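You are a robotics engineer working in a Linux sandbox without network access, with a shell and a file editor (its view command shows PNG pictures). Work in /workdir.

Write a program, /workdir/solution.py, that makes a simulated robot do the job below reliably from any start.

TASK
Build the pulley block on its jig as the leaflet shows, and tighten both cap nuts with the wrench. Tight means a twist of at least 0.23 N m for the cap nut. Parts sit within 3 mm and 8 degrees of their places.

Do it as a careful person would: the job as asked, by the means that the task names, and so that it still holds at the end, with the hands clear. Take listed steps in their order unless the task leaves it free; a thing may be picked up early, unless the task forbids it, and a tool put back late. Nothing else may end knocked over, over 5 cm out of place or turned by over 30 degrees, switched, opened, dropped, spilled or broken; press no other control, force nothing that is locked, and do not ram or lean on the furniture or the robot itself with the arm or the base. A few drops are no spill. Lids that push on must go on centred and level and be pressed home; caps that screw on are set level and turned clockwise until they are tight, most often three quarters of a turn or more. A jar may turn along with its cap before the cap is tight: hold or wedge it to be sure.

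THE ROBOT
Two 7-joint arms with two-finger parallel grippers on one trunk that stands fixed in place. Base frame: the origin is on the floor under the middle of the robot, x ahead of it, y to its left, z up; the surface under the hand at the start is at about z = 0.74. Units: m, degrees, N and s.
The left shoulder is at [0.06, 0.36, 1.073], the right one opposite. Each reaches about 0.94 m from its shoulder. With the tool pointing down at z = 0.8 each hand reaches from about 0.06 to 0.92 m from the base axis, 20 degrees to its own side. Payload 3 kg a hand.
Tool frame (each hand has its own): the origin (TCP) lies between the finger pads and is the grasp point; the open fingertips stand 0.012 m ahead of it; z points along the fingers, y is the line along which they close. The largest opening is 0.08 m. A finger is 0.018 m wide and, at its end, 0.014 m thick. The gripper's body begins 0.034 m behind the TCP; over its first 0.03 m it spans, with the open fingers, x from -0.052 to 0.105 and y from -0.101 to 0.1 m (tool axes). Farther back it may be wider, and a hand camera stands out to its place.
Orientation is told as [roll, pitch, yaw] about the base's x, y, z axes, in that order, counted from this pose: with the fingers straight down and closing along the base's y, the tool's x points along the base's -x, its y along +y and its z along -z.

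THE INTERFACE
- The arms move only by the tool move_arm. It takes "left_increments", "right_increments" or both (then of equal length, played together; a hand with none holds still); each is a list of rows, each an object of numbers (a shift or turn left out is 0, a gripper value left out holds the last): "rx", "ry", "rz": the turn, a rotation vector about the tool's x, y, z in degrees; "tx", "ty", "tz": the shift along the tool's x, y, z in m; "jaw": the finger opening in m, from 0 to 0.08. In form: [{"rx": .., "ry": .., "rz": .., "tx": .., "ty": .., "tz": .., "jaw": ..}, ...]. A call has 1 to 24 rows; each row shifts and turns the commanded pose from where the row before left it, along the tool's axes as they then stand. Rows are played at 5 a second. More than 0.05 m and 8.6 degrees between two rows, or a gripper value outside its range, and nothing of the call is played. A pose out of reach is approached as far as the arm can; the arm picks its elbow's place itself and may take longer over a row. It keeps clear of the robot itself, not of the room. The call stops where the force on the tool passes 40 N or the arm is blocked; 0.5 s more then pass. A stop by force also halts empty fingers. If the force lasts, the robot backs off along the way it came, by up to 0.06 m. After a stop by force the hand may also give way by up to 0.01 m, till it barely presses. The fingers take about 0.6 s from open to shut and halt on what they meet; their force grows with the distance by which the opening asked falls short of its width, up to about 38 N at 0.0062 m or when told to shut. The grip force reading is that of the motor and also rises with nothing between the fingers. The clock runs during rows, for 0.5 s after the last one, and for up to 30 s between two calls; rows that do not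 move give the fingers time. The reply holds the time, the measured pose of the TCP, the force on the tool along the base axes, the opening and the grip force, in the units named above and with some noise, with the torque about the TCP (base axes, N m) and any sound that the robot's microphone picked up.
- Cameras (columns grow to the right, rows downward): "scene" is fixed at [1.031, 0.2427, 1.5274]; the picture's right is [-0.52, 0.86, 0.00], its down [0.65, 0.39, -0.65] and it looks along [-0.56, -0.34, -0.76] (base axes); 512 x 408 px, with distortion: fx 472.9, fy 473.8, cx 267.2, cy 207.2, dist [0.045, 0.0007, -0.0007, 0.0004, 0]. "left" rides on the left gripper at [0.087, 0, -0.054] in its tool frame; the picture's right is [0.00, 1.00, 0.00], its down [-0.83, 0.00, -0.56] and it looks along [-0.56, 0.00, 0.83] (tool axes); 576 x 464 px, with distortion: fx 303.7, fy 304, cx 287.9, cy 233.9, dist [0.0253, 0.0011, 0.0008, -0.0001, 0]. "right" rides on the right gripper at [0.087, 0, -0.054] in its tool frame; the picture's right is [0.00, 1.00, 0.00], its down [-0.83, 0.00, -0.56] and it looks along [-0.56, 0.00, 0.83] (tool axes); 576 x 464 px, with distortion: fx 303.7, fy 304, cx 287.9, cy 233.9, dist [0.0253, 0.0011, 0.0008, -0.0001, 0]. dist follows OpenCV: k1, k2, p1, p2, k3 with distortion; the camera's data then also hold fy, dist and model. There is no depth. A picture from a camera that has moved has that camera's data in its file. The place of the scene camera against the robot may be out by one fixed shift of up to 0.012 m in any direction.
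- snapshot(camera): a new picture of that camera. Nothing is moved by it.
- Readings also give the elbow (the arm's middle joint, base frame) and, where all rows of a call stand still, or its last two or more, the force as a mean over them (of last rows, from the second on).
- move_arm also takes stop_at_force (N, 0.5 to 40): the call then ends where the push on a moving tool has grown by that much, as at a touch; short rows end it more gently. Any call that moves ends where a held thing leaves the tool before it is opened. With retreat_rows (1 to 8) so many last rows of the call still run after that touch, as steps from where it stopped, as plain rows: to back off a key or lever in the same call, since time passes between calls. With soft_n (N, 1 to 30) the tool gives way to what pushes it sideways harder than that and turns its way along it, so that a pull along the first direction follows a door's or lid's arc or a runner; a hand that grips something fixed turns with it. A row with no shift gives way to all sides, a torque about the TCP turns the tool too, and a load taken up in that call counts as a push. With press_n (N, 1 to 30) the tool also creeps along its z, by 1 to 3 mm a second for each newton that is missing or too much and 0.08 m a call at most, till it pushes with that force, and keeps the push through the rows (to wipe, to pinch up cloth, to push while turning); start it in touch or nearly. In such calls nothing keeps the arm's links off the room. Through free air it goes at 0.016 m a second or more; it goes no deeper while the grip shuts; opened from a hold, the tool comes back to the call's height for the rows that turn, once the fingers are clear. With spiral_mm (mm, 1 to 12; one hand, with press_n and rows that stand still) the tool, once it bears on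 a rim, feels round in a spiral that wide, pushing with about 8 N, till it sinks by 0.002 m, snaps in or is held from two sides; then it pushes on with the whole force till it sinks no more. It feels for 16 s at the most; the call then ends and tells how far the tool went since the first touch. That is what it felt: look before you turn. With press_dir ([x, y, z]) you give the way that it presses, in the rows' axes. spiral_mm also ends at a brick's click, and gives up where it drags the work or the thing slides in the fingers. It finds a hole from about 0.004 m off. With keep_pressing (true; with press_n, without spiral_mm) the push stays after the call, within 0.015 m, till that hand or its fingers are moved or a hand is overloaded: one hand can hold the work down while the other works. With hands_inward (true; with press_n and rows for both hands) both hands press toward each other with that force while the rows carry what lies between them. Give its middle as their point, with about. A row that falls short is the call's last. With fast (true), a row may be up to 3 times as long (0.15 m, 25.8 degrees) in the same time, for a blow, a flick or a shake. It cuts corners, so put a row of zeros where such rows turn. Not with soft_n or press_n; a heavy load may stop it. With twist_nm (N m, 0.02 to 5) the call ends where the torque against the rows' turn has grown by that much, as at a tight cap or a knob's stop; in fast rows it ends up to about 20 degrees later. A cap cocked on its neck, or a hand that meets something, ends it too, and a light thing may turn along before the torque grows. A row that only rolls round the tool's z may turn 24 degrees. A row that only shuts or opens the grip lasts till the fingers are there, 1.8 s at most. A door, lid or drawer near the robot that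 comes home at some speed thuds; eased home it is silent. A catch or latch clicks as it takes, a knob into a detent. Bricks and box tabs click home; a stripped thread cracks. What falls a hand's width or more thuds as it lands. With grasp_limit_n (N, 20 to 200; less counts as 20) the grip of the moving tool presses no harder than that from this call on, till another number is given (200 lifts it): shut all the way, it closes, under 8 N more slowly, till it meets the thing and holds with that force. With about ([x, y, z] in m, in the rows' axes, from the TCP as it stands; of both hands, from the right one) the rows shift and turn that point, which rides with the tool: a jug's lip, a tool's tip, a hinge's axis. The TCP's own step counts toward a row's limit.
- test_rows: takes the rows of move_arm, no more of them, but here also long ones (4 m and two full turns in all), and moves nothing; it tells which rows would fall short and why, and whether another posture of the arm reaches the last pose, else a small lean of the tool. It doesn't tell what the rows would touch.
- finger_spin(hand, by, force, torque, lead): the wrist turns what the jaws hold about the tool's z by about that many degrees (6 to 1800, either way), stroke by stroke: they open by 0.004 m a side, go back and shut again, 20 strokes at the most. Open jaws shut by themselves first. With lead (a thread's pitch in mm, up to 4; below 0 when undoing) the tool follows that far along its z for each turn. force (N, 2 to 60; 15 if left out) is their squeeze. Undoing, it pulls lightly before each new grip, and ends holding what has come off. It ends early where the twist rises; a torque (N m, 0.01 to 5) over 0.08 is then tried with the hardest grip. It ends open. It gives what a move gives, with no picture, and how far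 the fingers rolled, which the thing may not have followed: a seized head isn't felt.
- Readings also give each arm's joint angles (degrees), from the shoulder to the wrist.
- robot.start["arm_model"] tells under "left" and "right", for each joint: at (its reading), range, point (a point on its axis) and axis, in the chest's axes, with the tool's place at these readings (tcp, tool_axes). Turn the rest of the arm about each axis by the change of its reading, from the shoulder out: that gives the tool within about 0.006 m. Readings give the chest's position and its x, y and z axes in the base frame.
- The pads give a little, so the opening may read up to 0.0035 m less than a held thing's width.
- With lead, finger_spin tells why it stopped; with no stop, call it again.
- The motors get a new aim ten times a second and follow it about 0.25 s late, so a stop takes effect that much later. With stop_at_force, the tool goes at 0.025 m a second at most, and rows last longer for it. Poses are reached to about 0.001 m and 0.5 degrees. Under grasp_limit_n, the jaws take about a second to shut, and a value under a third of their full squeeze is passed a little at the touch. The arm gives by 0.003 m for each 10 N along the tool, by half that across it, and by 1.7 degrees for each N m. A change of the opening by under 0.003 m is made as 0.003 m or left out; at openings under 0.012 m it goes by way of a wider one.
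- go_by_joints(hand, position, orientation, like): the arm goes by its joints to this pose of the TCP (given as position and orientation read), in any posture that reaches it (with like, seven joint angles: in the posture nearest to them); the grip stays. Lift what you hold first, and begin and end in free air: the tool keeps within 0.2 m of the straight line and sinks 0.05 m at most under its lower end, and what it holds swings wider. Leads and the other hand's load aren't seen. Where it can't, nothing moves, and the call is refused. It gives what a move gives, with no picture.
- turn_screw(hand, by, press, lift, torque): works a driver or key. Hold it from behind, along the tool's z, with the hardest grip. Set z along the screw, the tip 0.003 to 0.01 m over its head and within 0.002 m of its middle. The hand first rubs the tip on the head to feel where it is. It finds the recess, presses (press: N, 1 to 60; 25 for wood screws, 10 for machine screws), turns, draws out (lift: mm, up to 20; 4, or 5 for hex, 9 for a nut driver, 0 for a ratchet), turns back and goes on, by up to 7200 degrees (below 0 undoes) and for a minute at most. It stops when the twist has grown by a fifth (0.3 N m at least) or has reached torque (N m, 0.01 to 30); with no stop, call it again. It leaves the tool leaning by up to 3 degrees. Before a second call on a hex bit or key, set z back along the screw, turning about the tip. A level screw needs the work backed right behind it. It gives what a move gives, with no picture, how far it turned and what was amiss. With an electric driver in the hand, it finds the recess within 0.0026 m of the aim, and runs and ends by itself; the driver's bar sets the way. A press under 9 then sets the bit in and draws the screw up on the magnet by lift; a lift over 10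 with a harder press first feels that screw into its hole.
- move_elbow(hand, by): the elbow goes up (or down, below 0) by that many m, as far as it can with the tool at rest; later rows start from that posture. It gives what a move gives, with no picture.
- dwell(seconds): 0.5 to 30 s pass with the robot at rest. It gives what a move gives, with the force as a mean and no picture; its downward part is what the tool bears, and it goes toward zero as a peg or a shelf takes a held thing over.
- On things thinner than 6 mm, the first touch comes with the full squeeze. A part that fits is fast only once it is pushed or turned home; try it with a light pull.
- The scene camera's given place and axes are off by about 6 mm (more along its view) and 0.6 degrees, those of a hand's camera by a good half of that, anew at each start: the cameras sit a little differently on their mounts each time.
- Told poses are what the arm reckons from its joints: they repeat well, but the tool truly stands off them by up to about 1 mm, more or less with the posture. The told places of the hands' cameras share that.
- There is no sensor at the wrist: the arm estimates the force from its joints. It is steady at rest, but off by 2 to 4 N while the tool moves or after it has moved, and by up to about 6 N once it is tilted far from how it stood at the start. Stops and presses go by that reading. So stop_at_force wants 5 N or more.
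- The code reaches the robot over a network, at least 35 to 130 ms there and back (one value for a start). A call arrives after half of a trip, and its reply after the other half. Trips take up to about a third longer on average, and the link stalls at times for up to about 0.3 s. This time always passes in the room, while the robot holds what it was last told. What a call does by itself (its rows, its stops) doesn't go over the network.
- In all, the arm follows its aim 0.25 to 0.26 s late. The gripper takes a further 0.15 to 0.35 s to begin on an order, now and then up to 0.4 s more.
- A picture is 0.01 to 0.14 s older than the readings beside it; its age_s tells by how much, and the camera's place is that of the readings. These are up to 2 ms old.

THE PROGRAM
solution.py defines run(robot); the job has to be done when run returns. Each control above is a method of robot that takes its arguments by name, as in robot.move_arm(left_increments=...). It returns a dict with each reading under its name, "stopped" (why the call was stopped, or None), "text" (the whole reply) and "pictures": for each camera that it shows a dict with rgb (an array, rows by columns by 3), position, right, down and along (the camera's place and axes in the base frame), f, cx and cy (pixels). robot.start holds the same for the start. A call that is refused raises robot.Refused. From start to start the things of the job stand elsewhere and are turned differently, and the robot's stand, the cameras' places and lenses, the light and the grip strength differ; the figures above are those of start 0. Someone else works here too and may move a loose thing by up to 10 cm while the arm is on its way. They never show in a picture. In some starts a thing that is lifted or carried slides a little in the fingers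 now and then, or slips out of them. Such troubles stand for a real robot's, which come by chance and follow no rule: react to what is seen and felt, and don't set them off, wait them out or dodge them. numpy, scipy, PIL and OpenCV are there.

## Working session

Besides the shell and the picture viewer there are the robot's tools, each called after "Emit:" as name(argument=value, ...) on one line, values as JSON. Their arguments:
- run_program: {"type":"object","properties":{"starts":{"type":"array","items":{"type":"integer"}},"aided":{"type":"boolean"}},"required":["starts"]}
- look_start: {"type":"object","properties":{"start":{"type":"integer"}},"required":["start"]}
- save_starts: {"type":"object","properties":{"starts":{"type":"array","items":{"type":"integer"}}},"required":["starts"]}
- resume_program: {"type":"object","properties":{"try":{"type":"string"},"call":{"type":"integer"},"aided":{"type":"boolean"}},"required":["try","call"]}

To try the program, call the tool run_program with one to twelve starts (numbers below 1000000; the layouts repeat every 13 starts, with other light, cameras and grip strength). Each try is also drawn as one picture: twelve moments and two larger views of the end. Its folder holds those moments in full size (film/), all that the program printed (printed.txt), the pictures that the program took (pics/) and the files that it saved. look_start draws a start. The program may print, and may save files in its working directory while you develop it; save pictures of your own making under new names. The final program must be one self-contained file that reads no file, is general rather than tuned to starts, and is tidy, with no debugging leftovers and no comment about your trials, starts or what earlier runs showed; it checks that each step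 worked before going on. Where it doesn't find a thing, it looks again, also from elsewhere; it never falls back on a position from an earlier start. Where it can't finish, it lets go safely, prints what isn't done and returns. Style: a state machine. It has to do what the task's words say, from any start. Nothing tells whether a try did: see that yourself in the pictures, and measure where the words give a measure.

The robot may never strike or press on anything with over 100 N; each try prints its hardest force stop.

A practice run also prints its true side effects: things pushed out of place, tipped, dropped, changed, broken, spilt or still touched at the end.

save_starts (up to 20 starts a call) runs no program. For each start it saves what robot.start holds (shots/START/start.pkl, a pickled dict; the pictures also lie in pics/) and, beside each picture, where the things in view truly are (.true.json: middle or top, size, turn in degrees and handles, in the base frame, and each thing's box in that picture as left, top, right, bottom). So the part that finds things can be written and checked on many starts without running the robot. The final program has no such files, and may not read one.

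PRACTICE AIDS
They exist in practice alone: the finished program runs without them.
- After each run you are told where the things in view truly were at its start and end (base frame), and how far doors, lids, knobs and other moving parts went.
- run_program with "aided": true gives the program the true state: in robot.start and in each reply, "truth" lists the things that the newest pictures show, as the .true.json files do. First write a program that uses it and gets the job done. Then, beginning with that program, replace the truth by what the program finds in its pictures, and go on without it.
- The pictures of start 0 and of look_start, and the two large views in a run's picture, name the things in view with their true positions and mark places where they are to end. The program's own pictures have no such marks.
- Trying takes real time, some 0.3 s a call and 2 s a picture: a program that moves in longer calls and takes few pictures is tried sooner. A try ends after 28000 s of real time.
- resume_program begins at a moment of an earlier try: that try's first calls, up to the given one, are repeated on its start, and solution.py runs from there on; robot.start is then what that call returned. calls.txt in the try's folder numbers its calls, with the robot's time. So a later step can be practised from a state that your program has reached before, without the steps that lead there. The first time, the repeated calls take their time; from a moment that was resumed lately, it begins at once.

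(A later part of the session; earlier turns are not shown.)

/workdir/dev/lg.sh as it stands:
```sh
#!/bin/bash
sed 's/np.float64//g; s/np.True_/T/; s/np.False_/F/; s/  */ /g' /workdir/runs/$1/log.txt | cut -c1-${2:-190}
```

View /workdir/runs/042_start52/film.png

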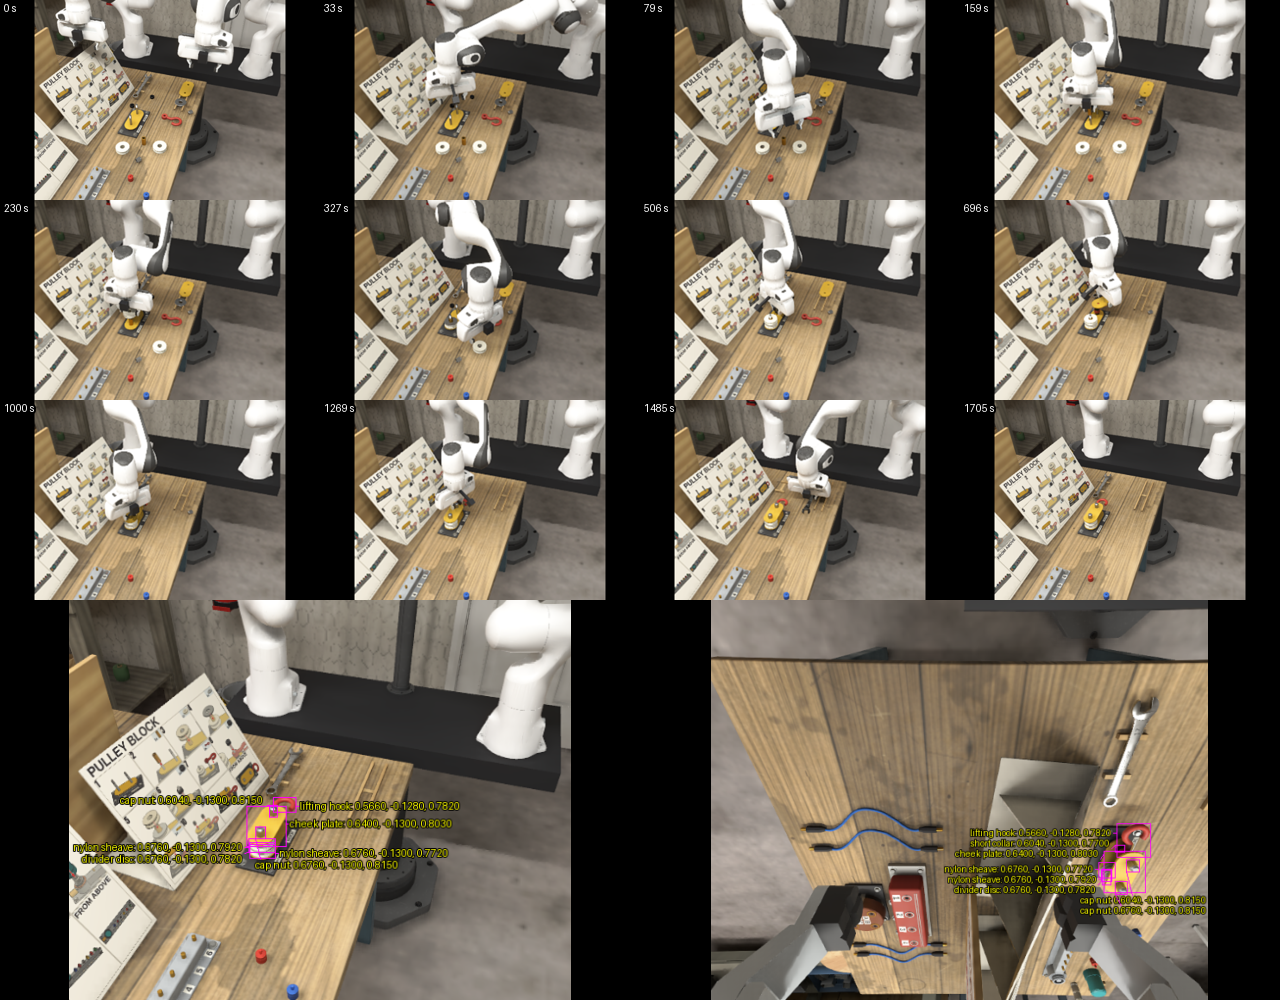

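```bash
cd /workdir && bash dev/lg.sh 042_start57 190 | sed -n '/INSPECT disc/,/CHECK disc/p' | head -40; echo; bash dev/lg.sh 042_start66 190 | sed -n '/INSPECT hook/,/CHECK cheek/p' | head -80
```

```text
INSPECT disc call 157 t387 v52
 seen v54 [('(553.9 -23.0 0.8 y0.0 t1.6)', '')]
 plan ('left', '(554.0 -23.0 12.8 y90.0 t180.0)', (0.6), T) 
PICK disc call 164 t404 v55
 refine v55 [ 0.24 -0.14 -0.62] [-0.67 -1.15 -0. ] sh 0.79 
 feel short 0.23 (554.2 -22.7 12.5 y89.9 t179.6) [ 0.4 -0.3 -0.4]
 hand v56 [-1.42 -0.6 -0.01] mid [-0.45 -0.04 1.21] sh 0.88 w 54.6 
MOUNT disc call 172 t417 v57
 hand v57 [-0.02 0.02 0.01] mid [-0.12 0. 0.12] sh 0.66 w 54.6 
 ! 177 move_arm ['stop_at_force'] stopped in row 14 (left hand): touch
 feel short 13.45 (676.9 -130.3 69.0 y0.0 t179.8) [ 0.1 0. -0.8]
 ! 178 move_arm ['press_n'] the left tool went since the first touch: [-0.0006, 0.0005, -0.0004] | stopped in row 3 (left hand): it sank and bears again, or is held from two sides
 ! 179 move_arm ['stop_at_force'] stopped in row 3 (left hand): touch
 feel short 13.15 (676.9 -130.1 68.7 y0.6 t179.2) [-0.2 -0.4 -0.7]
MOUNT disc call 180 t437 v58
 hand v58 [ 3.66 -18.07 0.74] mid [-0.3 0.07 -0.92] sh 0.75 w 54.2 
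STAGE disc call 182 t439 v59
 hand v59 [ 0.21 -0.18 0.06] mid [-0.19 0.04 0.13] sh 0.69 w 54.2 
 ! 189 move_arm ['stop_at_force'] stopped in row 9 (left hand): touch
 feel short 6.16 (480.1 -102.2 16.9 y106.4 t161.0) [ 0.2 0.6 -0.9]
INSPECT disc call 191 t455 v60
 seen v62 [('(479.9 -99.4 0.8 y-0.0 t1.6)', '')]
 plan ('left', '(479.8 -99.4 12.8 y45.0 t180.0)', (0.5), T) 
PICK disc call 197 t469 v63
 refine v63 [ 0.7 0.59 -0.25] [-1.29 2.39 0.01] sh 0.74 
 feel short 0.31 (479.9 -99.6 12.6 y45.2 t179.6) [-0.7 0.1 -0.9]
 hand v64 [ 0.71 -1.32 0.03] mid [-0.3 -0.03 1.03] sh 0.84 w 54.2 
MOUNT disc call 207 t484 v65
 hand v65 [ 0.01 -0.2 0.04] mid [-0.27 -0.01 0.23] sh 0.75 w 54.2 
 feel short -0.93 (675.1 -130.4 54.9 y-179.6 t179.5) [-0.6 0. -2.3]
 hand v66 [0.02 0.01 0.04] mid [ 0.06 -0.01 -0.04] sh 0.75 w 54.2 
CHECK disc call 218 t505 v67

INSPECT hook call 195 t445 v62
 seen v64 [('(451.5 -89.2 0.0 y-163.4 t0.1)', ''), ('(451.5 -89.2 13.0 y-167.3 t179.9)', '')]
 plan ('right', '(451.5 -89.2 13.5 y-163.4 t180.0)', (2.1), T) 
PICK hook call 202 t462 v65
 refine v65 [-3.22 -2.08 0. ] [ 0. -0.01 3.33] sh 0.06 
INSPECT hook call 205 t473 v66
 seen v68 []
SURVEY call 211 t487 v69
 loose [('late', 340, 35), ('hook', 357, -48), (' nut', 547, 92), (' nut', 572, 44)]
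 cpu 29.61 MB 517
SEARCH call 227 t519 v77
 fallen v80 ('(545.2 -227.0 11.6 y122.1 t177.9)', '')
INSPECT hook call 236 t567 v81
 seen v83 [('(391.8 -37.2 0.0 y-159.9 t0.1)', ''), ('(391.8 -37.2 13.0 y-163.8 t179.9)', '')]
 plan ('right', '(391.8 -37.2 13.5 y-159.9 t180.0)', (2.2), T) 
PICK hook call 243 t593 v84
 refine v84 [ 0.03 -0.33 0. ] [-0.01 -0.01 -0.23] sh 0.6 
 feel short -0.4 (391.6 -36.7 12.6 y-159.7 t179.8) [0.6 1.1 0.6]
 hand v85 [-0.64 -0.92 -0.02] mid [ 0.13 -0.39 0.85] sh 0.55 w 26.4 
MOUNT hook call 255 t616 v86
 hand v86 [-0.26 -0.36 -0. ] mid [-0.02 0.04 0.33] sh 0.53 w 26.4 
 ! 261 move_arm ['stop_at_force'] stopped in row 14 (right hand): touch
 feel short 18.04 (603.8 -130.1 68.0 y-179.4 t178.8) [-0.3 0.9 -2.1]
 ! 262 move_arm ['press_n'] the right tool went since the first touch: [0.0003, 0.0006, 0.0] | stopped in row 3 (right hand): it sank and bears again, or is held from two sides
 feel short -0.56 (604.4 -130.0 49.4 y-179.7 t179.0) [-1.7 0.6 -2.3]
 hand v87 [-0.96 -0.28 0.18] mid [ 0.05 -0.03 -0.07] sh 0.49 w 26.4 
CHECK hook call 266 t644 v88
 stud v89 [-0.85 -0.22 0.46 -0.04 3.39 -0.07] sh 0.68 
INSPECT collar call 270 t653 v90
 seen v92 [('(545.4 -226.9 0.1 y-0.0 t0.1)', '')]
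 fallen v92 ('(545.2 -226.6 0.5 y42.3 t2.2)', '')
 plan None 
DRAG collar call 277 t668 v93
SURVEY call 277 t668 v93
 loose [('late', 340, 34), ('ench', 384, -191), ('llar', 545, -227), (' nut', 571, 43), (' nut', 546, 91)]
 cpu 27.48 MB 517
INSPECT collar call 296 t712 v101
 seen v103 [('(545.1 -226.9 -0.2 y0.0 t0.1)', '')]
 plan ('right', '(545.1 -226.9 16.1 y120.0 t180.0)', (2.3), T) 
PICK collar call 302 t752 v104
 refine v104 [ 0.01 -0.07 -0.2 ] [-0.03 0.01 -0. ] sh 0.72 
 feel short 0.45 (545.1 -227.1 16.0 y120.3 t179.7) [-1.6 -0.3 1.1]
 hand v105 [ 0.15 -0.17 -0.02] mid [-0.04 0.01 -0.42] sh 0.57 w 20.4 
MOUNT collar call 311 t770 v106
 hand v106 [ 0.07 -0.31 0. ] mid [-0.02 -0.13 0.04] sh 0.55 w 20.4 
 feel short 0.23 (603.4 -130.1 66.1 y-59.5 t179.1) [ 0.7 -1.1 2.7]
 hand v107 [ 0.06 -0.22 0.03] mid [-0.01 -0.05 0.04] sh 0.58 w 20.4 
CHECK collar call 321 t790 v108
 stud v109 [ 0.02 -0.03 1.37 0.28 1.04 0. ] sh 0.59 
INSPECT cheek plate call 325 t800 v110
 seen v112 [('(339.9 34.6 9.6 y0.1 t0.2)', '')]
 plan ('right', '(339.9 34.6 16.6 y-179.9 t180.0)', (0.7), T) 
PICK cheek plate call 331 t816 v113
 refine v113 [ 0.13 -0.21 0.05] [ 0.27 -0.05 -0.03] sh 0.9 
 feel short 0.27 (340.5 34.7 16.4 y-179.9 t179.6) [-0.9 -0.8 0.6]
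 hand v114 [-0.18 0.01 0.09] mid [-0. -0.18 -0.36] sh 0.87 w 57.6 
MOUNT cheek plate call 339 t833 v115
 hand v115 [ 2.2 0.34 -0.06] mid [1.68 0.02 1.12] sh 0.83 w 57.6 
MOUNT cheek plate call 342 t842 v116
 hand v116 [-0.04 0. 0.02] mid [ 0. -0.01 0. ] sh 0.85 w 57.6 
 feel short -0.24 (637.2 -130.8 69.9 y-0.2 t177.4) [-1.6 0.2 -1.8]
 hand v117 [ 0.09 0.02 -0.03] mid [ 0.01 0.03 -0.01] sh 0.82 w 57.6 
CHECK cheek plate call 352 t857 v118
```

```bash
cd /workdir && for r in runs/041_start* runs/042_start*; do echo $r; bash dev/lg.sh $(basename $r) 190 | grep -B1 -A2 "^TIGHTEN" | grep ring; done; head -3 runs/042_start66/calls.txt; ls runs/042_start66 | grep -v pkl
```

```text
runs/041_start46
 ring 0.97 (604.3 -80.5 73.5 y-161.3 t0.6) [ 1.8 0. -1.4] [-0.01 0.31 0.05] 
 ring 0.71 (604.6 -80.8 73.2 y159.2 t0.6) [ 2.2 -10.4 -0.6] [-0.18 0.13 0.35] 
 ring 0.25 (676.3 -80.5 72.8 y22.9 t0.7) [ 2.3 0.7 -1.9] [-0.29 0.27 -0.03] 
 ring 0.33 (676.3 -80.5 72.8 y-17.3 t0.5) [ 2.2 7.8 -3.7] [-0.28 0.24 0.4 ] 
runs/041_start47
 ring 1.08 (603.7 -129.9 73.6 y140.4 t0.5) [ 2.8 -1.2 -0.4] [-0.04 0.13 0.03] 
 ring 0.04 (603.9 -130.1 72.5 y112.1 t0.3) [-2.7 -3.8 -0.5] [-0.2 0.16 0.48] 
 ring 0.7 (675.7 -130.6 73.2 y0.1 t0.4) [-3.1 -0.3 0. ] [0.06 0.34 0.28] 
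 ring 0.87 (675.5 -130.2 73.4 y-42.4 t0.4) [ 3.7 6.1 -2.1] [0.09 0.47 0.81] 
runs/041_start48
 ring 0.05 (604.5 -130.8 72.5 y-179.9 t0.4) [-0.2 2.4 -0.6] [-0.28 -0.04 0.21] 
 ring 0.52 (604.3 -131.0 73.0 y157.3 t0.2) [-2.5 -4.4 2.3] [-0.1 -0.28 0.39] 
 ring 0.85 (676.0 -131.4 73.4 y8.8 t0.3) [-2.4 2.5 0. ] [-0.24 0.1 0. ] 
 ring 0.45 (675.7 -131.3 72.9 y-23.2 t0.1) [-2. 7.3 -1.2] [-0.42 0.16 0.61] 
runs/041_start49
 ring 0.4 (704.3 20.1 72.9 y-155.7 t0.3) [ 0.1 1.7 -0.6] [-0.02 0.01 0.07] 
 ring 1.02 (704.3 20.0 73.5 y164.1 t0.6) [ 1.1 -6.3 -1.5] [ 0.02 -0.36 0.49] 
 ring 0.53 (775.8 20.0 73.0 y44.4 t0.2) [-1.6 -1.7 -1. ] [-0.08 -0.03 -0.04] 
 ring 0.49 (775.8 19.9 73.0 y14.6 t0.3) [-6.5 1.8 0.7] [0.16 0.08 0.61] 
runs/041_start50
 ring 0.86 (780.2 -146.6 73.4 y-167.4 t0.5) [ 1.2 1. -0.4] [-0.01 0.23 0.25] 
 ring 0.62 (780.7 -146.4 73.1 y160.9 t0.6) [-2.3 -2.5 -1. ] [-0.11 0.13 0.78] 
 ring 0.35 (780.4 -74.4 72.8 y-153.7 t0.1) [-1.9 -0.5 -0.3] [-0.02 0.19 0.09] 
 ring 0.88 (780.7 -74.5 73.4 y168.8 t0.4) [ 3.4 -4.4 0.6] [0.13 0.13 0.62] 
runs/042_start51
 ring 0.31 (553.9 20.3 72.8 y173.9 t0.5) [-0.2 0.5 0.1] [-0.14 -0.03 -0.03] 
 ring 0.04 (554.5 19.5 72.5 y142.1 t1.0) [-1.9 -3.5 0.2] [-0.14 -0.27 0.45] 
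 ring 1.0 (625.7 19.2 73.5 y3.0 t0.5) [-3. 1.8 -0.8] [-0.11 -0.01 -0.05] 
 ring 0.58 (625.0 19.7 73.1 y-41.6 t0.3) [-1.1 7.3 -0.1] [-0.04 0.22 0.63] 
runs/042_start52
 ring 2.08 (604.3 -130.6 74.6 y168.9 t0.7) [ 6.9 0.7 -2. ] [-0.19 0.07 0.09] 
 ring 1.81 (604.3 -130.6 74.3 y138.1 t0.9) [ 2. -5.1 0. ] [-0.2 -0.27 0.69] 
 ring 1.1 (676.1 -130.3 73.6 y113.5 t0.4) [ 6.3 -0.6 -1.7] [-0.35 0.22 0.38] 
 ring 0.93 (675.7 -130.5 73.4 y71.4 t0.4) [-2.3 -2.9 1.2] [0.02 0.22 0.64] 
runs/042_start57
 ring 0.42 (603.8 -130.5 72.9 y140.0 t0.5) [ 0.2 0.1 -1.7] [-0.08 -0.01 0.11] 
 ring 0.39 (603.8 -130.5 72.9 y102.8 t0.3) [-5.2 -5.5 -0.8] [-0.03 0.37 0.43] 
 ring 0.66 (675.6 -130.2 73.2 y10.4 t0.3) [-3.6 0.5 -1.5] [-0.36 0.15 -0.11] 
 ring 0.56 (675.5 -130.1 73.1 y-29.3 t0.6) [3.4 4.7 0. ] [-0.01 0.11 0.51] 
runs/042_start66
 ring 1.32 (604.1 -129.9 73.8 y171.0 t0.8) [ 0.9 -0.8 1.1] [-0.12 -0.06 -0.05] 
 ring 0.71 (604.3 -130.4 73.2 y138.9 t0.3) [-0.7 -6.3 2.2] [-0.15 -0.06 0.34] 
 ring 1.26 (676.3 -130.7 73.8 y112.1 t0.7) [-0.6 1.5 0.6] [-0.32 0.01 0. ] 
 ring 0.64 (675.9 -130.7 73.1 y77.2 t0.3) [-7.9 -2.2 3.5] [-0.15 -0.05 0.35] 
runs/042_start68
 ring 1.16 (553.6 21.2 73.7 y172.6 t0.3) [-3.1 -2.1 -0.8] [ 0.12 -0.37 -0.19] 
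 ring 0.42 (553.9 20.8 72.9 y135.3 t0.4) [-3.2 -8. -1.5] [ 0.06 -0.4 0.37] 
 ring 0.35 (625.7 20.7 72.9 y90.5 t0.4) [-0.7 -1.1 0.3] [ 0.21 -0.08 -0.02] 
 ring 0.26 (625.8 20.3 72.8 y42.7 t0.6) [-6.5 2.2 -1.8] [-0.18 0.04 0.53] 
1 2.2 s move_arm
2 6.2 s move_arm
3 8.5 s move_arm
calls.txt
film
film.png
joints.txt
log.txt
pics
printed.txt
solution.py
```

Emit:
run_program(starts=[58,67,69,72,75])

```text
start 58: the program ran to its end; ended at 1753 s after 578 calls; force stops 0; side effects: none; picture: runs/043_start58/film.png
truly, at the start (base frame, m): long axle sleeve middle [0.729, -0.012, 0.758], turned -113.0 degrees; nylon sheave middle [0.806, 0.119, 0.748], turned 31.0 degrees; short collar middle [0.711, 0.082, 0.746], turned 77.0 degrees; nylon sheave middle [0.529, 0.218, 0.748], turned -79.0 degrees; short collar middle [0.487, -0.035, 0.746], turned -31.0 degrees; divider disc middle [0.446, 0.22, 0.748], turned -175.0 degrees; cheek plate middle [0.289, 0.182, 0.752], turned -178.0 degrees; lifting hook middle [0.288, 0.059, 0.747], turned -29.0 degrees; cap nut middle [0.607, -0.039, 0.748], turned -71.0 degrees; cap nut middle [0.624, 0.136, 0.748], turned -13.0 degrees; leaflet middle [0.609, -0.184, 0.873], turned -177.0 degrees; wrench middle [0.335, -0.04, 0.755], turned -180.0 degrees; ignition lead boot middle [0.515, -0.413, 0.747], turned 180.0 degrees
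truly, at the end (base frame, m): nylon sheave middle [0.627, 0.02, 0.792], turned -149.0 degrees; nylon sheave middle [0.626, 0.02, 0.772], turned 101.0 degrees; short collar middle [0.554, 0.02, 0.77], turned 117.0 degrees; divider disc middle [0.626, 0.02, 0.782], turned -129.0 degrees; cheek plate middle [0.59, 0.02, 0.803], turned 180.0 degrees; lifting hook middle [0.516, 0.024, 0.782], turned 179.0 degrees; cap nut middle [0.626, 0.02, 0.815], turned 52.0 degrees; cap nut middle [0.554, 0.02, 0.815], turned 83.0 degrees
The pulley block is built and both nuts are tight.

start 67: the program ran to its end; ended at 1712 s after 585 calls; force stops 0; side effects: none; picture: runs/043_start67/film.png
truly, at the start (base frame, m): long axle sleeve middle [0.884, 0.157, 0.758], turned -106.0 degrees; nylon sheave middle [0.854, -0.052, 0.748], turned 88.0 degrees; short collar middle [0.802, 0.072, 0.746], turned 101.0 degrees; nylon sheave middle [0.697, 0.101, 0.748], turned -105.0 degrees; short collar middle [0.662, 0.18, 0.746], turned -130.0 degrees; divider disc middle [0.477, 0.042, 0.741], turned -172.0 degrees; cheek plate middle [0.34, 0.135, 0.752], turned 180.0 degrees; lifting hook middle [0.293, 0.019, 0.747], turned -105.0 degrees; cap nut middle [0.369, -0.024, 0.748], turned -24.0 degrees; cap nut middle [0.54, 0.17, 0.748], turned -88.0 degrees; leaflet middle [0.507, -0.271, 0.873], turned -174.0 degrees; wrench middle [0.385, -0.09, 0.755], turned -180.0 degrees
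truly, at the end (base frame, m): nylon sheave middle [0.676, -0.03, 0.792], turned 73.0 degrees; short collar middle [0.604, -0.03, 0.77], turned -34.0 degrees; nylon sheave middle [0.676, -0.03, 0.772], turned 75.0 degrees; divider disc middle [0.676, -0.031, 0.782], turned -172.0 degrees; cheek plate middle [0.64, -0.031, 0.803], turned 0.0 degrees; lifting hook middle [0.566, -0.027, 0.782], turned -180.0 degrees; cap nut middle [0.604, -0.03, 0.815], turned -99.0 degrees; cap nut middle [0.676, -0.03, 0.815], turned 101.0 degrees
the sleeve on its stud: the hand met something on its way down to the sleeve
the hook on its stud: stopped in row 4 (right hand): the held thing left the tool; the commanded pose is now the measured one
The pulley block is built and both nuts are tight.

start 69: the program ran to its end; ended at 1788 s after 577 calls; force stops 0; side effects: none; picture: runs/043_start69/film.png
truly, at the start (base frame, m): long axle sleeve middle [0.804, -0.213, 0.758], turned 37.0 degrees; nylon sheave middle [0.693, -0.075, 0.748], turned -41.0 degrees; short collar middle [0.641, -0.191, 0.746], turned -6.0 degrees; nylon sheave middle [0.579, -0.208, 0.748], turned 175.0 degrees; short collar middle [0.626, -0.115, 0.746], turned 174.0 degrees; divider disc middle [0.699, -0.297, 0.741], turned -68.0 degrees; cheek plate middle [0.615, -0.41, 0.752], turned -90.0 degrees; lifting hook middle [0.759, -0.423, 0.747], turned 107.0 degrees; cap nut middle [0.745, 0.162, 0.748], turned -106.0 degrees; cap nut middle [0.64, 0.147, 0.748], turned 94.0 degrees; blue dripper middle [0.6, 0.22, 0.754], turned -90.0 degrees
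truly, at the end (base frame, m): nylon sheave middle [0.78, -0.074, 0.772], turned 19.0 degrees; nylon sheave middle [0.78, -0.074, 0.792], turned 79.0 degrees; short collar middle [0.78, -0.146, 0.77], turned 82.0 degrees; divider disc middle [0.78, -0.074, 0.782], turned -158.0 degrees; cheek plate middle [0.78, -0.11, 0.803], turned -90.0 degrees; lifting hook middle [0.778, -0.184, 0.782], turned -89.0 degrees; cap nut middle [0.78, -0.146, 0.815], turned 176.0 degrees; cap nut middle [0.78, -0.074, 0.815], turned 113.0 degrees
the second collar on its stud: stopped in row 5 (right hand): the held thing left the tool; the commanded pose is now the measured one
The pulley block is built and both nuts are tight.

start 72: the program ran to its end; ended at 1882 s after 624 calls; force stops 0; side effects: none; picture: runs/043_start72/film.png
truly, at the start (base frame, m): long axle sleeve middle [0.864, -0.035, 0.758], turned -52.0 degrees; nylon sheave middle [0.806, 0.107, 0.748], turned -110.0 degrees; short collar middle [0.686, -0.136, 0.746], turned 122.0 degrees; nylon sheave middle [0.605, 0.116, 0.748], turned 10.0 degrees; short collar middle [0.62, 0.052, 0.746], turned 162.0 degrees; divider disc middle [0.52, 0.121, 0.747], turned 175.0 degrees; cheek plate middle [0.34, 0.085, 0.752], turned 180.0 degrees; lifting hook middle [0.449, -0.004, 0.747], turned -179.0 degrees; cap nut middle [0.546, -0.027, 0.748], turned 118.0 degrees; cap nut middle [0.263, 0.146, 0.748], turned -155.0 degrees; leaflet middle [0.491, -0.289, 0.873], turned -175.0 degrees; wrench middle [0.385, -0.14, 0.755], turned -180.0 degrees; ignition lead boot middle [0.565, -0.513, 0.747], turned 180.0 degrees
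truly, at the end (base frame, m): nylon sheave middle [0.676, -0.08, 0.792], turned 70.0 degrees; short collar middle [0.604, -0.08, 0.77], turned -119.0 degrees; nylon sheave middle [0.676, -0.08, 0.772], turned -171.0 degrees; divider disc middle [0.676, -0.081, 0.782], turned -139.0 degrees; cheek plate middle [0.64, -0.081, 0.803], turned 0.0 degrees; lifting hook middle [0.566, -0.077, 0.782], turned 180.0 degrees; cap nut middle [0.676, -0.08, 0.815], turned 31.0 degrees; cap nut middle [0.604, -0.08, 0.815], turned 78.0 degrees
The pulley block is built and both nuts are tight.

start 75: the program ran to its end; ended at 2095 s after 691 calls; force stops 0; side effects: none; picture: runs/043_start75/film.png
truly, at the start (base frame, m): long axle sleeve middle [0.747, 0.075, 0.758], turned 33.0 degrees; nylon sheave middle [0.747, 0.152, 0.748], turned 14.0 degrees; short collar middle [0.815, 0.099, 0.746], turned 77.0 degrees; nylon sheave middle [0.592, 0.091, 0.748], turned 97.0 degrees; short collar middle [0.678, 0.095, 0.746], turned -84.0 degrees; divider disc middle [0.573, 0.218, 0.749], turned 175.0 degrees; cheek plate middle [0.429, 0.184, 0.752], turned 178.0 degrees; lifting hook middle [0.469, 0.046, 0.747], turned 2.0 degrees; cap nut middle [0.854, 0.217, 0.748], turned 3.0 degrees; cap nut middle [0.899, 0.109, 0.748], turned -85.0 degrees; leaflet middle [0.618, -0.213, 0.873], turned -169.0 degrees; wrench middle [0.485, -0.04, 0.755], turned -180.0 degrees
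truly, at the end (base frame, m): nylon sheave middle [0.776, 0.019, 0.772], turned 75.0 degrees; nylon sheave middle [0.776, 0.02, 0.792], turned -68.0 degrees; short collar middle [0.704, 0.02, 0.77], turned 139.0 degrees; divider disc middle [0.777, 0.02, 0.782], turned 85.0 degrees; cheek plate middle [0.74, 0.02, 0.803], turned -1.0 degrees; lifting hook middle [0.666, 0.023, 0.782], turned -180.0 degrees; cap nut middle [0.776, 0.02, 0.815], turned 71.0 degrees; cap nut middle [0.704, 0.02, 0.815], turned 54.0 degrees
a cap nut over the sheaves: the hand met something on its way down to the cap nut
a cap nut over the hook: the hand met something on its way down to the cap nut
a cap nut over the hook: the hand met something on its way down to the cap nut
The pulley block is built and both nuts are tight.
```

```bash
cd /workdir && grep "leant\|blocked\|out of reach\|passed\|Traceback\|crack\|thud" runs/043*/log.txt | cut -c1-260; for s in 58 67 69 72 75; do echo == $s; grep -v "^ " runs/043_start$s/log.txt | awk '{printf "%s%s ", substr($1,1,4), ($2=="call"?"":":" substr($2,1,3))}' | sed 's/INSP:\(...\) PICK:... MOUN:... CHEC:.../[\1]/g'; echo; done; bash dev/lg.sh 043_start67 | grep -B7 -A14 "way down"; bash dev/lg.sh 043_start75 | grep -B7 -A14 "way down"
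```

```text
runs/043_start75/log.txt:      ! 31 move_arm [] right hand out of reach, approached as far as the arm can: row 4 (row 4: the arm is stretched; short by 0.01 m and 0.0 degrees)
== 58
PREP SURV INSP:cap PICK:cap STAG:cap [sle] [she] [dis] [she] [col] [hoo] [col] [che] [cap] SPIN:cap INSP:cap PICK:cap STAG:cap [cap] SPIN:cap INSP:wre PICK:wre STAG:wre INSP:wre PICK:wre FIT:wre TIGH:wre LIFT:wre LIFT:wre LIFT:wre FIT:wre TIGH:wre LIFT:wre LIFT:wre LIFT:wre PUT_:wre INSP:wre FINI:wre 
== 67
PREP SURV INSP:sle PICK:sle RECO:sle SURV [sle] [she] [dis] [she] [col] INSP:hoo PICK:hoo MOUN:hoo RECO:hoo SURV [hoo] [col] [che] [cap] SPIN:cap [cap] SPIN:cap INSP:wre PICK:wre FIT:wre TIGH:wre LIFT:wre LIFT:wre LIFT:wre FIT:wre TIGH:wre LIFT:wre LIFT:wre LIFT:wre PUT_:wre INSP:wre FINI:wre 
== 69
PREP SURV [sle] [she] [dis] [she] [col] [hoo] INSP:col PICK:col MOUN:col RECO:col SURV [col] [che] INSP:cap PICK:cap STAG:cap [cap] SPIN:cap INSP:cap PICK:cap STAG:cap [cap] SPIN:cap INSP:wre PICK:wre STAG:wre INSP:wre PICK:wre FIT:wre TIGH:wre LIFT:wre LIFT:wre LIFT:wre FIT:wre TIGH:wre LIFT:wre LIFT:wre LIFT:wre PUT_:wre INSP:wre FINI:wre 
== 72
PREP SURV INSP:col PICK:col STAG:col INSP:cap PICK:cap STAG:cap [sle] [she] [dis] [she] [col] [hoo] [col] [che] [cap] SPIN:cap INSP:cap PICK:cap STAG:cap [cap] SPIN:cap INSP:wre PICK:wre STAG:wre INSP:wre PICK:wre FIT:wre TIGH:wre LIFT:wre LIFT:wre LIFT:wre FIT:wre TIGH:wre LIFT:wre LIFT:wre LIFT:wre PUT_:wre INSP:wre FINI:wre 
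== 75
PREP SURV [sle] [she] [dis] [she] [col] [hoo] [col] [che] INSP:cap PICK:cap STAG:cap INSP:cap PICK:cap RECO:cap SURV INSP:cap PICK:cap STAG:cap [cap] SPIN:cap INSP:cap PICK:cap RECO:cap SURV INSP:cap PICK:cap RECO:cap SURV INSP:cap DRAG:cap SURV [cap] SPIN:cap INSP:wre PICK:wre FIT:wre TIGH:wre LIFT:wre LIFT:wre LIFT:wre STAG:wre INSP:wre PICK:wre FIT:wre TIGH:wre LIFT:wre LIFT:wre LIFT:wre PUT_:wre INSP:wre FINI:wre 
INSPECT sleeve call 44 t93 v17
 seen v19 [('(884.0 157.4 0.2 y-0.0 t0.1)', '')]
 plan ('left', '(882.2 157.8 29.8 y-15.0 t157.5)', (2.5), T) 
PICK sleeve call 56 t153 v20
 refine v20 [-0.02 -0.09 -0.14] [ 0.05 0.24 -0. ] sh 0.64 
 ! 63 move_arm ['stop_at_force'] stopped in row 4 (left hand): touch
 feel short 25.39 (882.2 157.9 54.7 y-15.3 t157.5) [-0.7 0.5 0.3]
 EXC Hindered('the hand met something on its way down to the sleeve') 
RECOVER sleeve call 63 t165 v21
SURVEY call 65 t169 v21
 loose [('late', 340, 135), ('ench', 385, -89), ('hook', 294, 20), ('eave', 854, -52), ('eave', 697, 101), ('disc', 478, 41), ('eeve', 884, 157), ('llar', 662, 180), ('llar', 802, 72), (' nu
 cpu 33.98 MB 505
INSPECT sleeve call 82 t200 v29
 seen v31 [('(884.0 157.4 0.2 y0.0 t0.2)', '')]
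 plan ('left', '(882.2 157.9 29.9 y165.0 t157.5)', (2.5), T) 
PICK sleeve call 89 t246 v32
 refine v32 [ 0.18 -0.16 -0.06] [-0.08 0.11 -0. ] sh 0.79 
 feel short 0.64 (882.2 157.6 30.0 y165.0 t157.7) [-0.5 -1. -0.6]
 hand v33 [ 0.05 -0.23 -0.06] mid [-0.01 0.11 -0.27] sh 0.7 w 17.6 
MOUNT sleeve call 102 t269 v34
 hand v34 [-0.14 -0.07 0.21] mid [ 0.01 -0.04 0.05] sh 0.63 w 17.4 
 feel short -0.36 (676.9 -29.2 54.3 y30.5 t157.8) [-0.1 1.1 1.1]
INSPECT cap nut call 323 t710 v95
 seen v97 [('(428.5 140.0 8.5 y90.8 t89.8)', '')]
 plan ('left', '(442.0 140.1 16.3 y-179.2 t135.0)', (5.6), T) 
PICK cap nut call 330 t726 v98
 refine v98 [-0.03 -0.16 0. ] [ 0.01 -0.3 0.03] sh 0.44 
 ! 338 move_arm ['stop_at_force'] stopped in row 7 (left hand): touch
 feel short 9.35 (442.8 139.5 25.2 y-179.4 t134.9) [-1.7 -1. 2.3]
 EXC Hindered('the hand met something on its way down to the cap nut') 
RECOVER cap nut call 338 t750 v99
SURVEY call 340 t753 v99
 loose [('ench', 485, -37), (' nut', 854, 218), (' nut', 439, 140)]
 cpu 43.59 MB 508
INSPECT cap nut call 356 t785 v107
 seen v109 [('(843.7 217.6 8.5 y93.1 t89.9)', '')]
 plan ('left', '(853.1 218.1 14.6 y3.1 t172.5)', (1.8), T) 
PICK cap nut call 363 t831 v110
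 refine v110 [ 0.09 -0.26 -0. ] [-0.05 0.01 -0.02] sh 0.51 
 feel short 0.03 (852.9 218.6 14.1 y3.0 t172.5) [-0.8 0.5 2.2]
 hand v111 [-0.12 0.84 0.31] mid [-0.01 -0.08 -0.36] sh 0.66 w 18.4 
STAGE cap nut call 371 t854 v112
 hand v112 [-0.02 0.43 0.04] mid [-0. 0.09 0.01] sh 0.67 w 18.4 
 ! 376 move_arm ['stop_at_force'] stopped in row 8 (left hand): touch
--
INSPECT cap nut call 428 t1160 v124
 seen v126 [('(428.4 139.9 8.5 y90.8 t89.9)', '')]
 plan ('left', '(441.9 140.1 16.3 y-179.2 t135.0)', (6.9), T) 
PICK cap nut call 435 t1177 v127
 refine v127 [-0.29 0.15 -0. ] [-0.01 -0.2 0.01] sh 0.42 
 ! 444 move_arm ['stop_at_force'] stopped in row 7 (left hand): touch
 feel short 8.95 (442.3 139.8 24.8 y-178.8 t135.3) [-0.2 0.4 3.5]
 EXC Hindered('the hand met something on its way down to the cap nut') 
RECOVER cap nut call 444 t1204 v128
SURVEY call 446 t1208 v128
 loose [('ench', 485, -38), (' nut', 439, 140)]
 cpu 37.5 MB 508
INSPECT cap nut call 462 t1236 v136
 seen v138 [('(428.4 140.0 8.5 y90.9 t89.9)', '')]
 plan ('left', '(440.9 140.2 16.4 y0.9 t150.0)', (7.2), T) 
PICK cap nut call 468 t1278 v139
 refine v139 [ 0.42 -0.03 0.01] [ 0.11 -0.4 0.03] sh 0.48 
 ! 474 move_arm ['stop_at_force'] stopped in row 7 (left hand): touch
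 feel short 9.11 (441.0 140.7 25.0 y1.1 t150.1) [-0.3 -0.2 3.6]
 EXC Hindered('the hand met something on its way down to the cap nut') 
RECOVER cap nut call 474 t1299 v140
SURVEY call 476 t1303 v140
 loose [('ench', 485, -38), (' nut', 439, 140)]
 cpu 39.9 MB 508
INSPECT cap nut call 492 t1332 v148
 seen v150 [('(428.5 139.8 8.5 y91.2 t89.9)', '')]
 plan ('left', '(442.0 140.1 16.3 y-178.8 t135.0)', (9.7), T) 
DRAG cap nut call 498 t1375 v151
 ! 505 move_arm ['stop_at_force'] stopped in row 8 (right hand): touch
 feel short 9.49 (439.7 134.5 29.3 y-59.9 t179.9) [-0.1 0.4 -1.5]
SURVEY call 507 t1416 v151
 loose [('ench', 485, -40), (' nut', 491, 111)]
 cpu 37.05 MB 509
INSPECT cap nut call 528 t1460 v159
```

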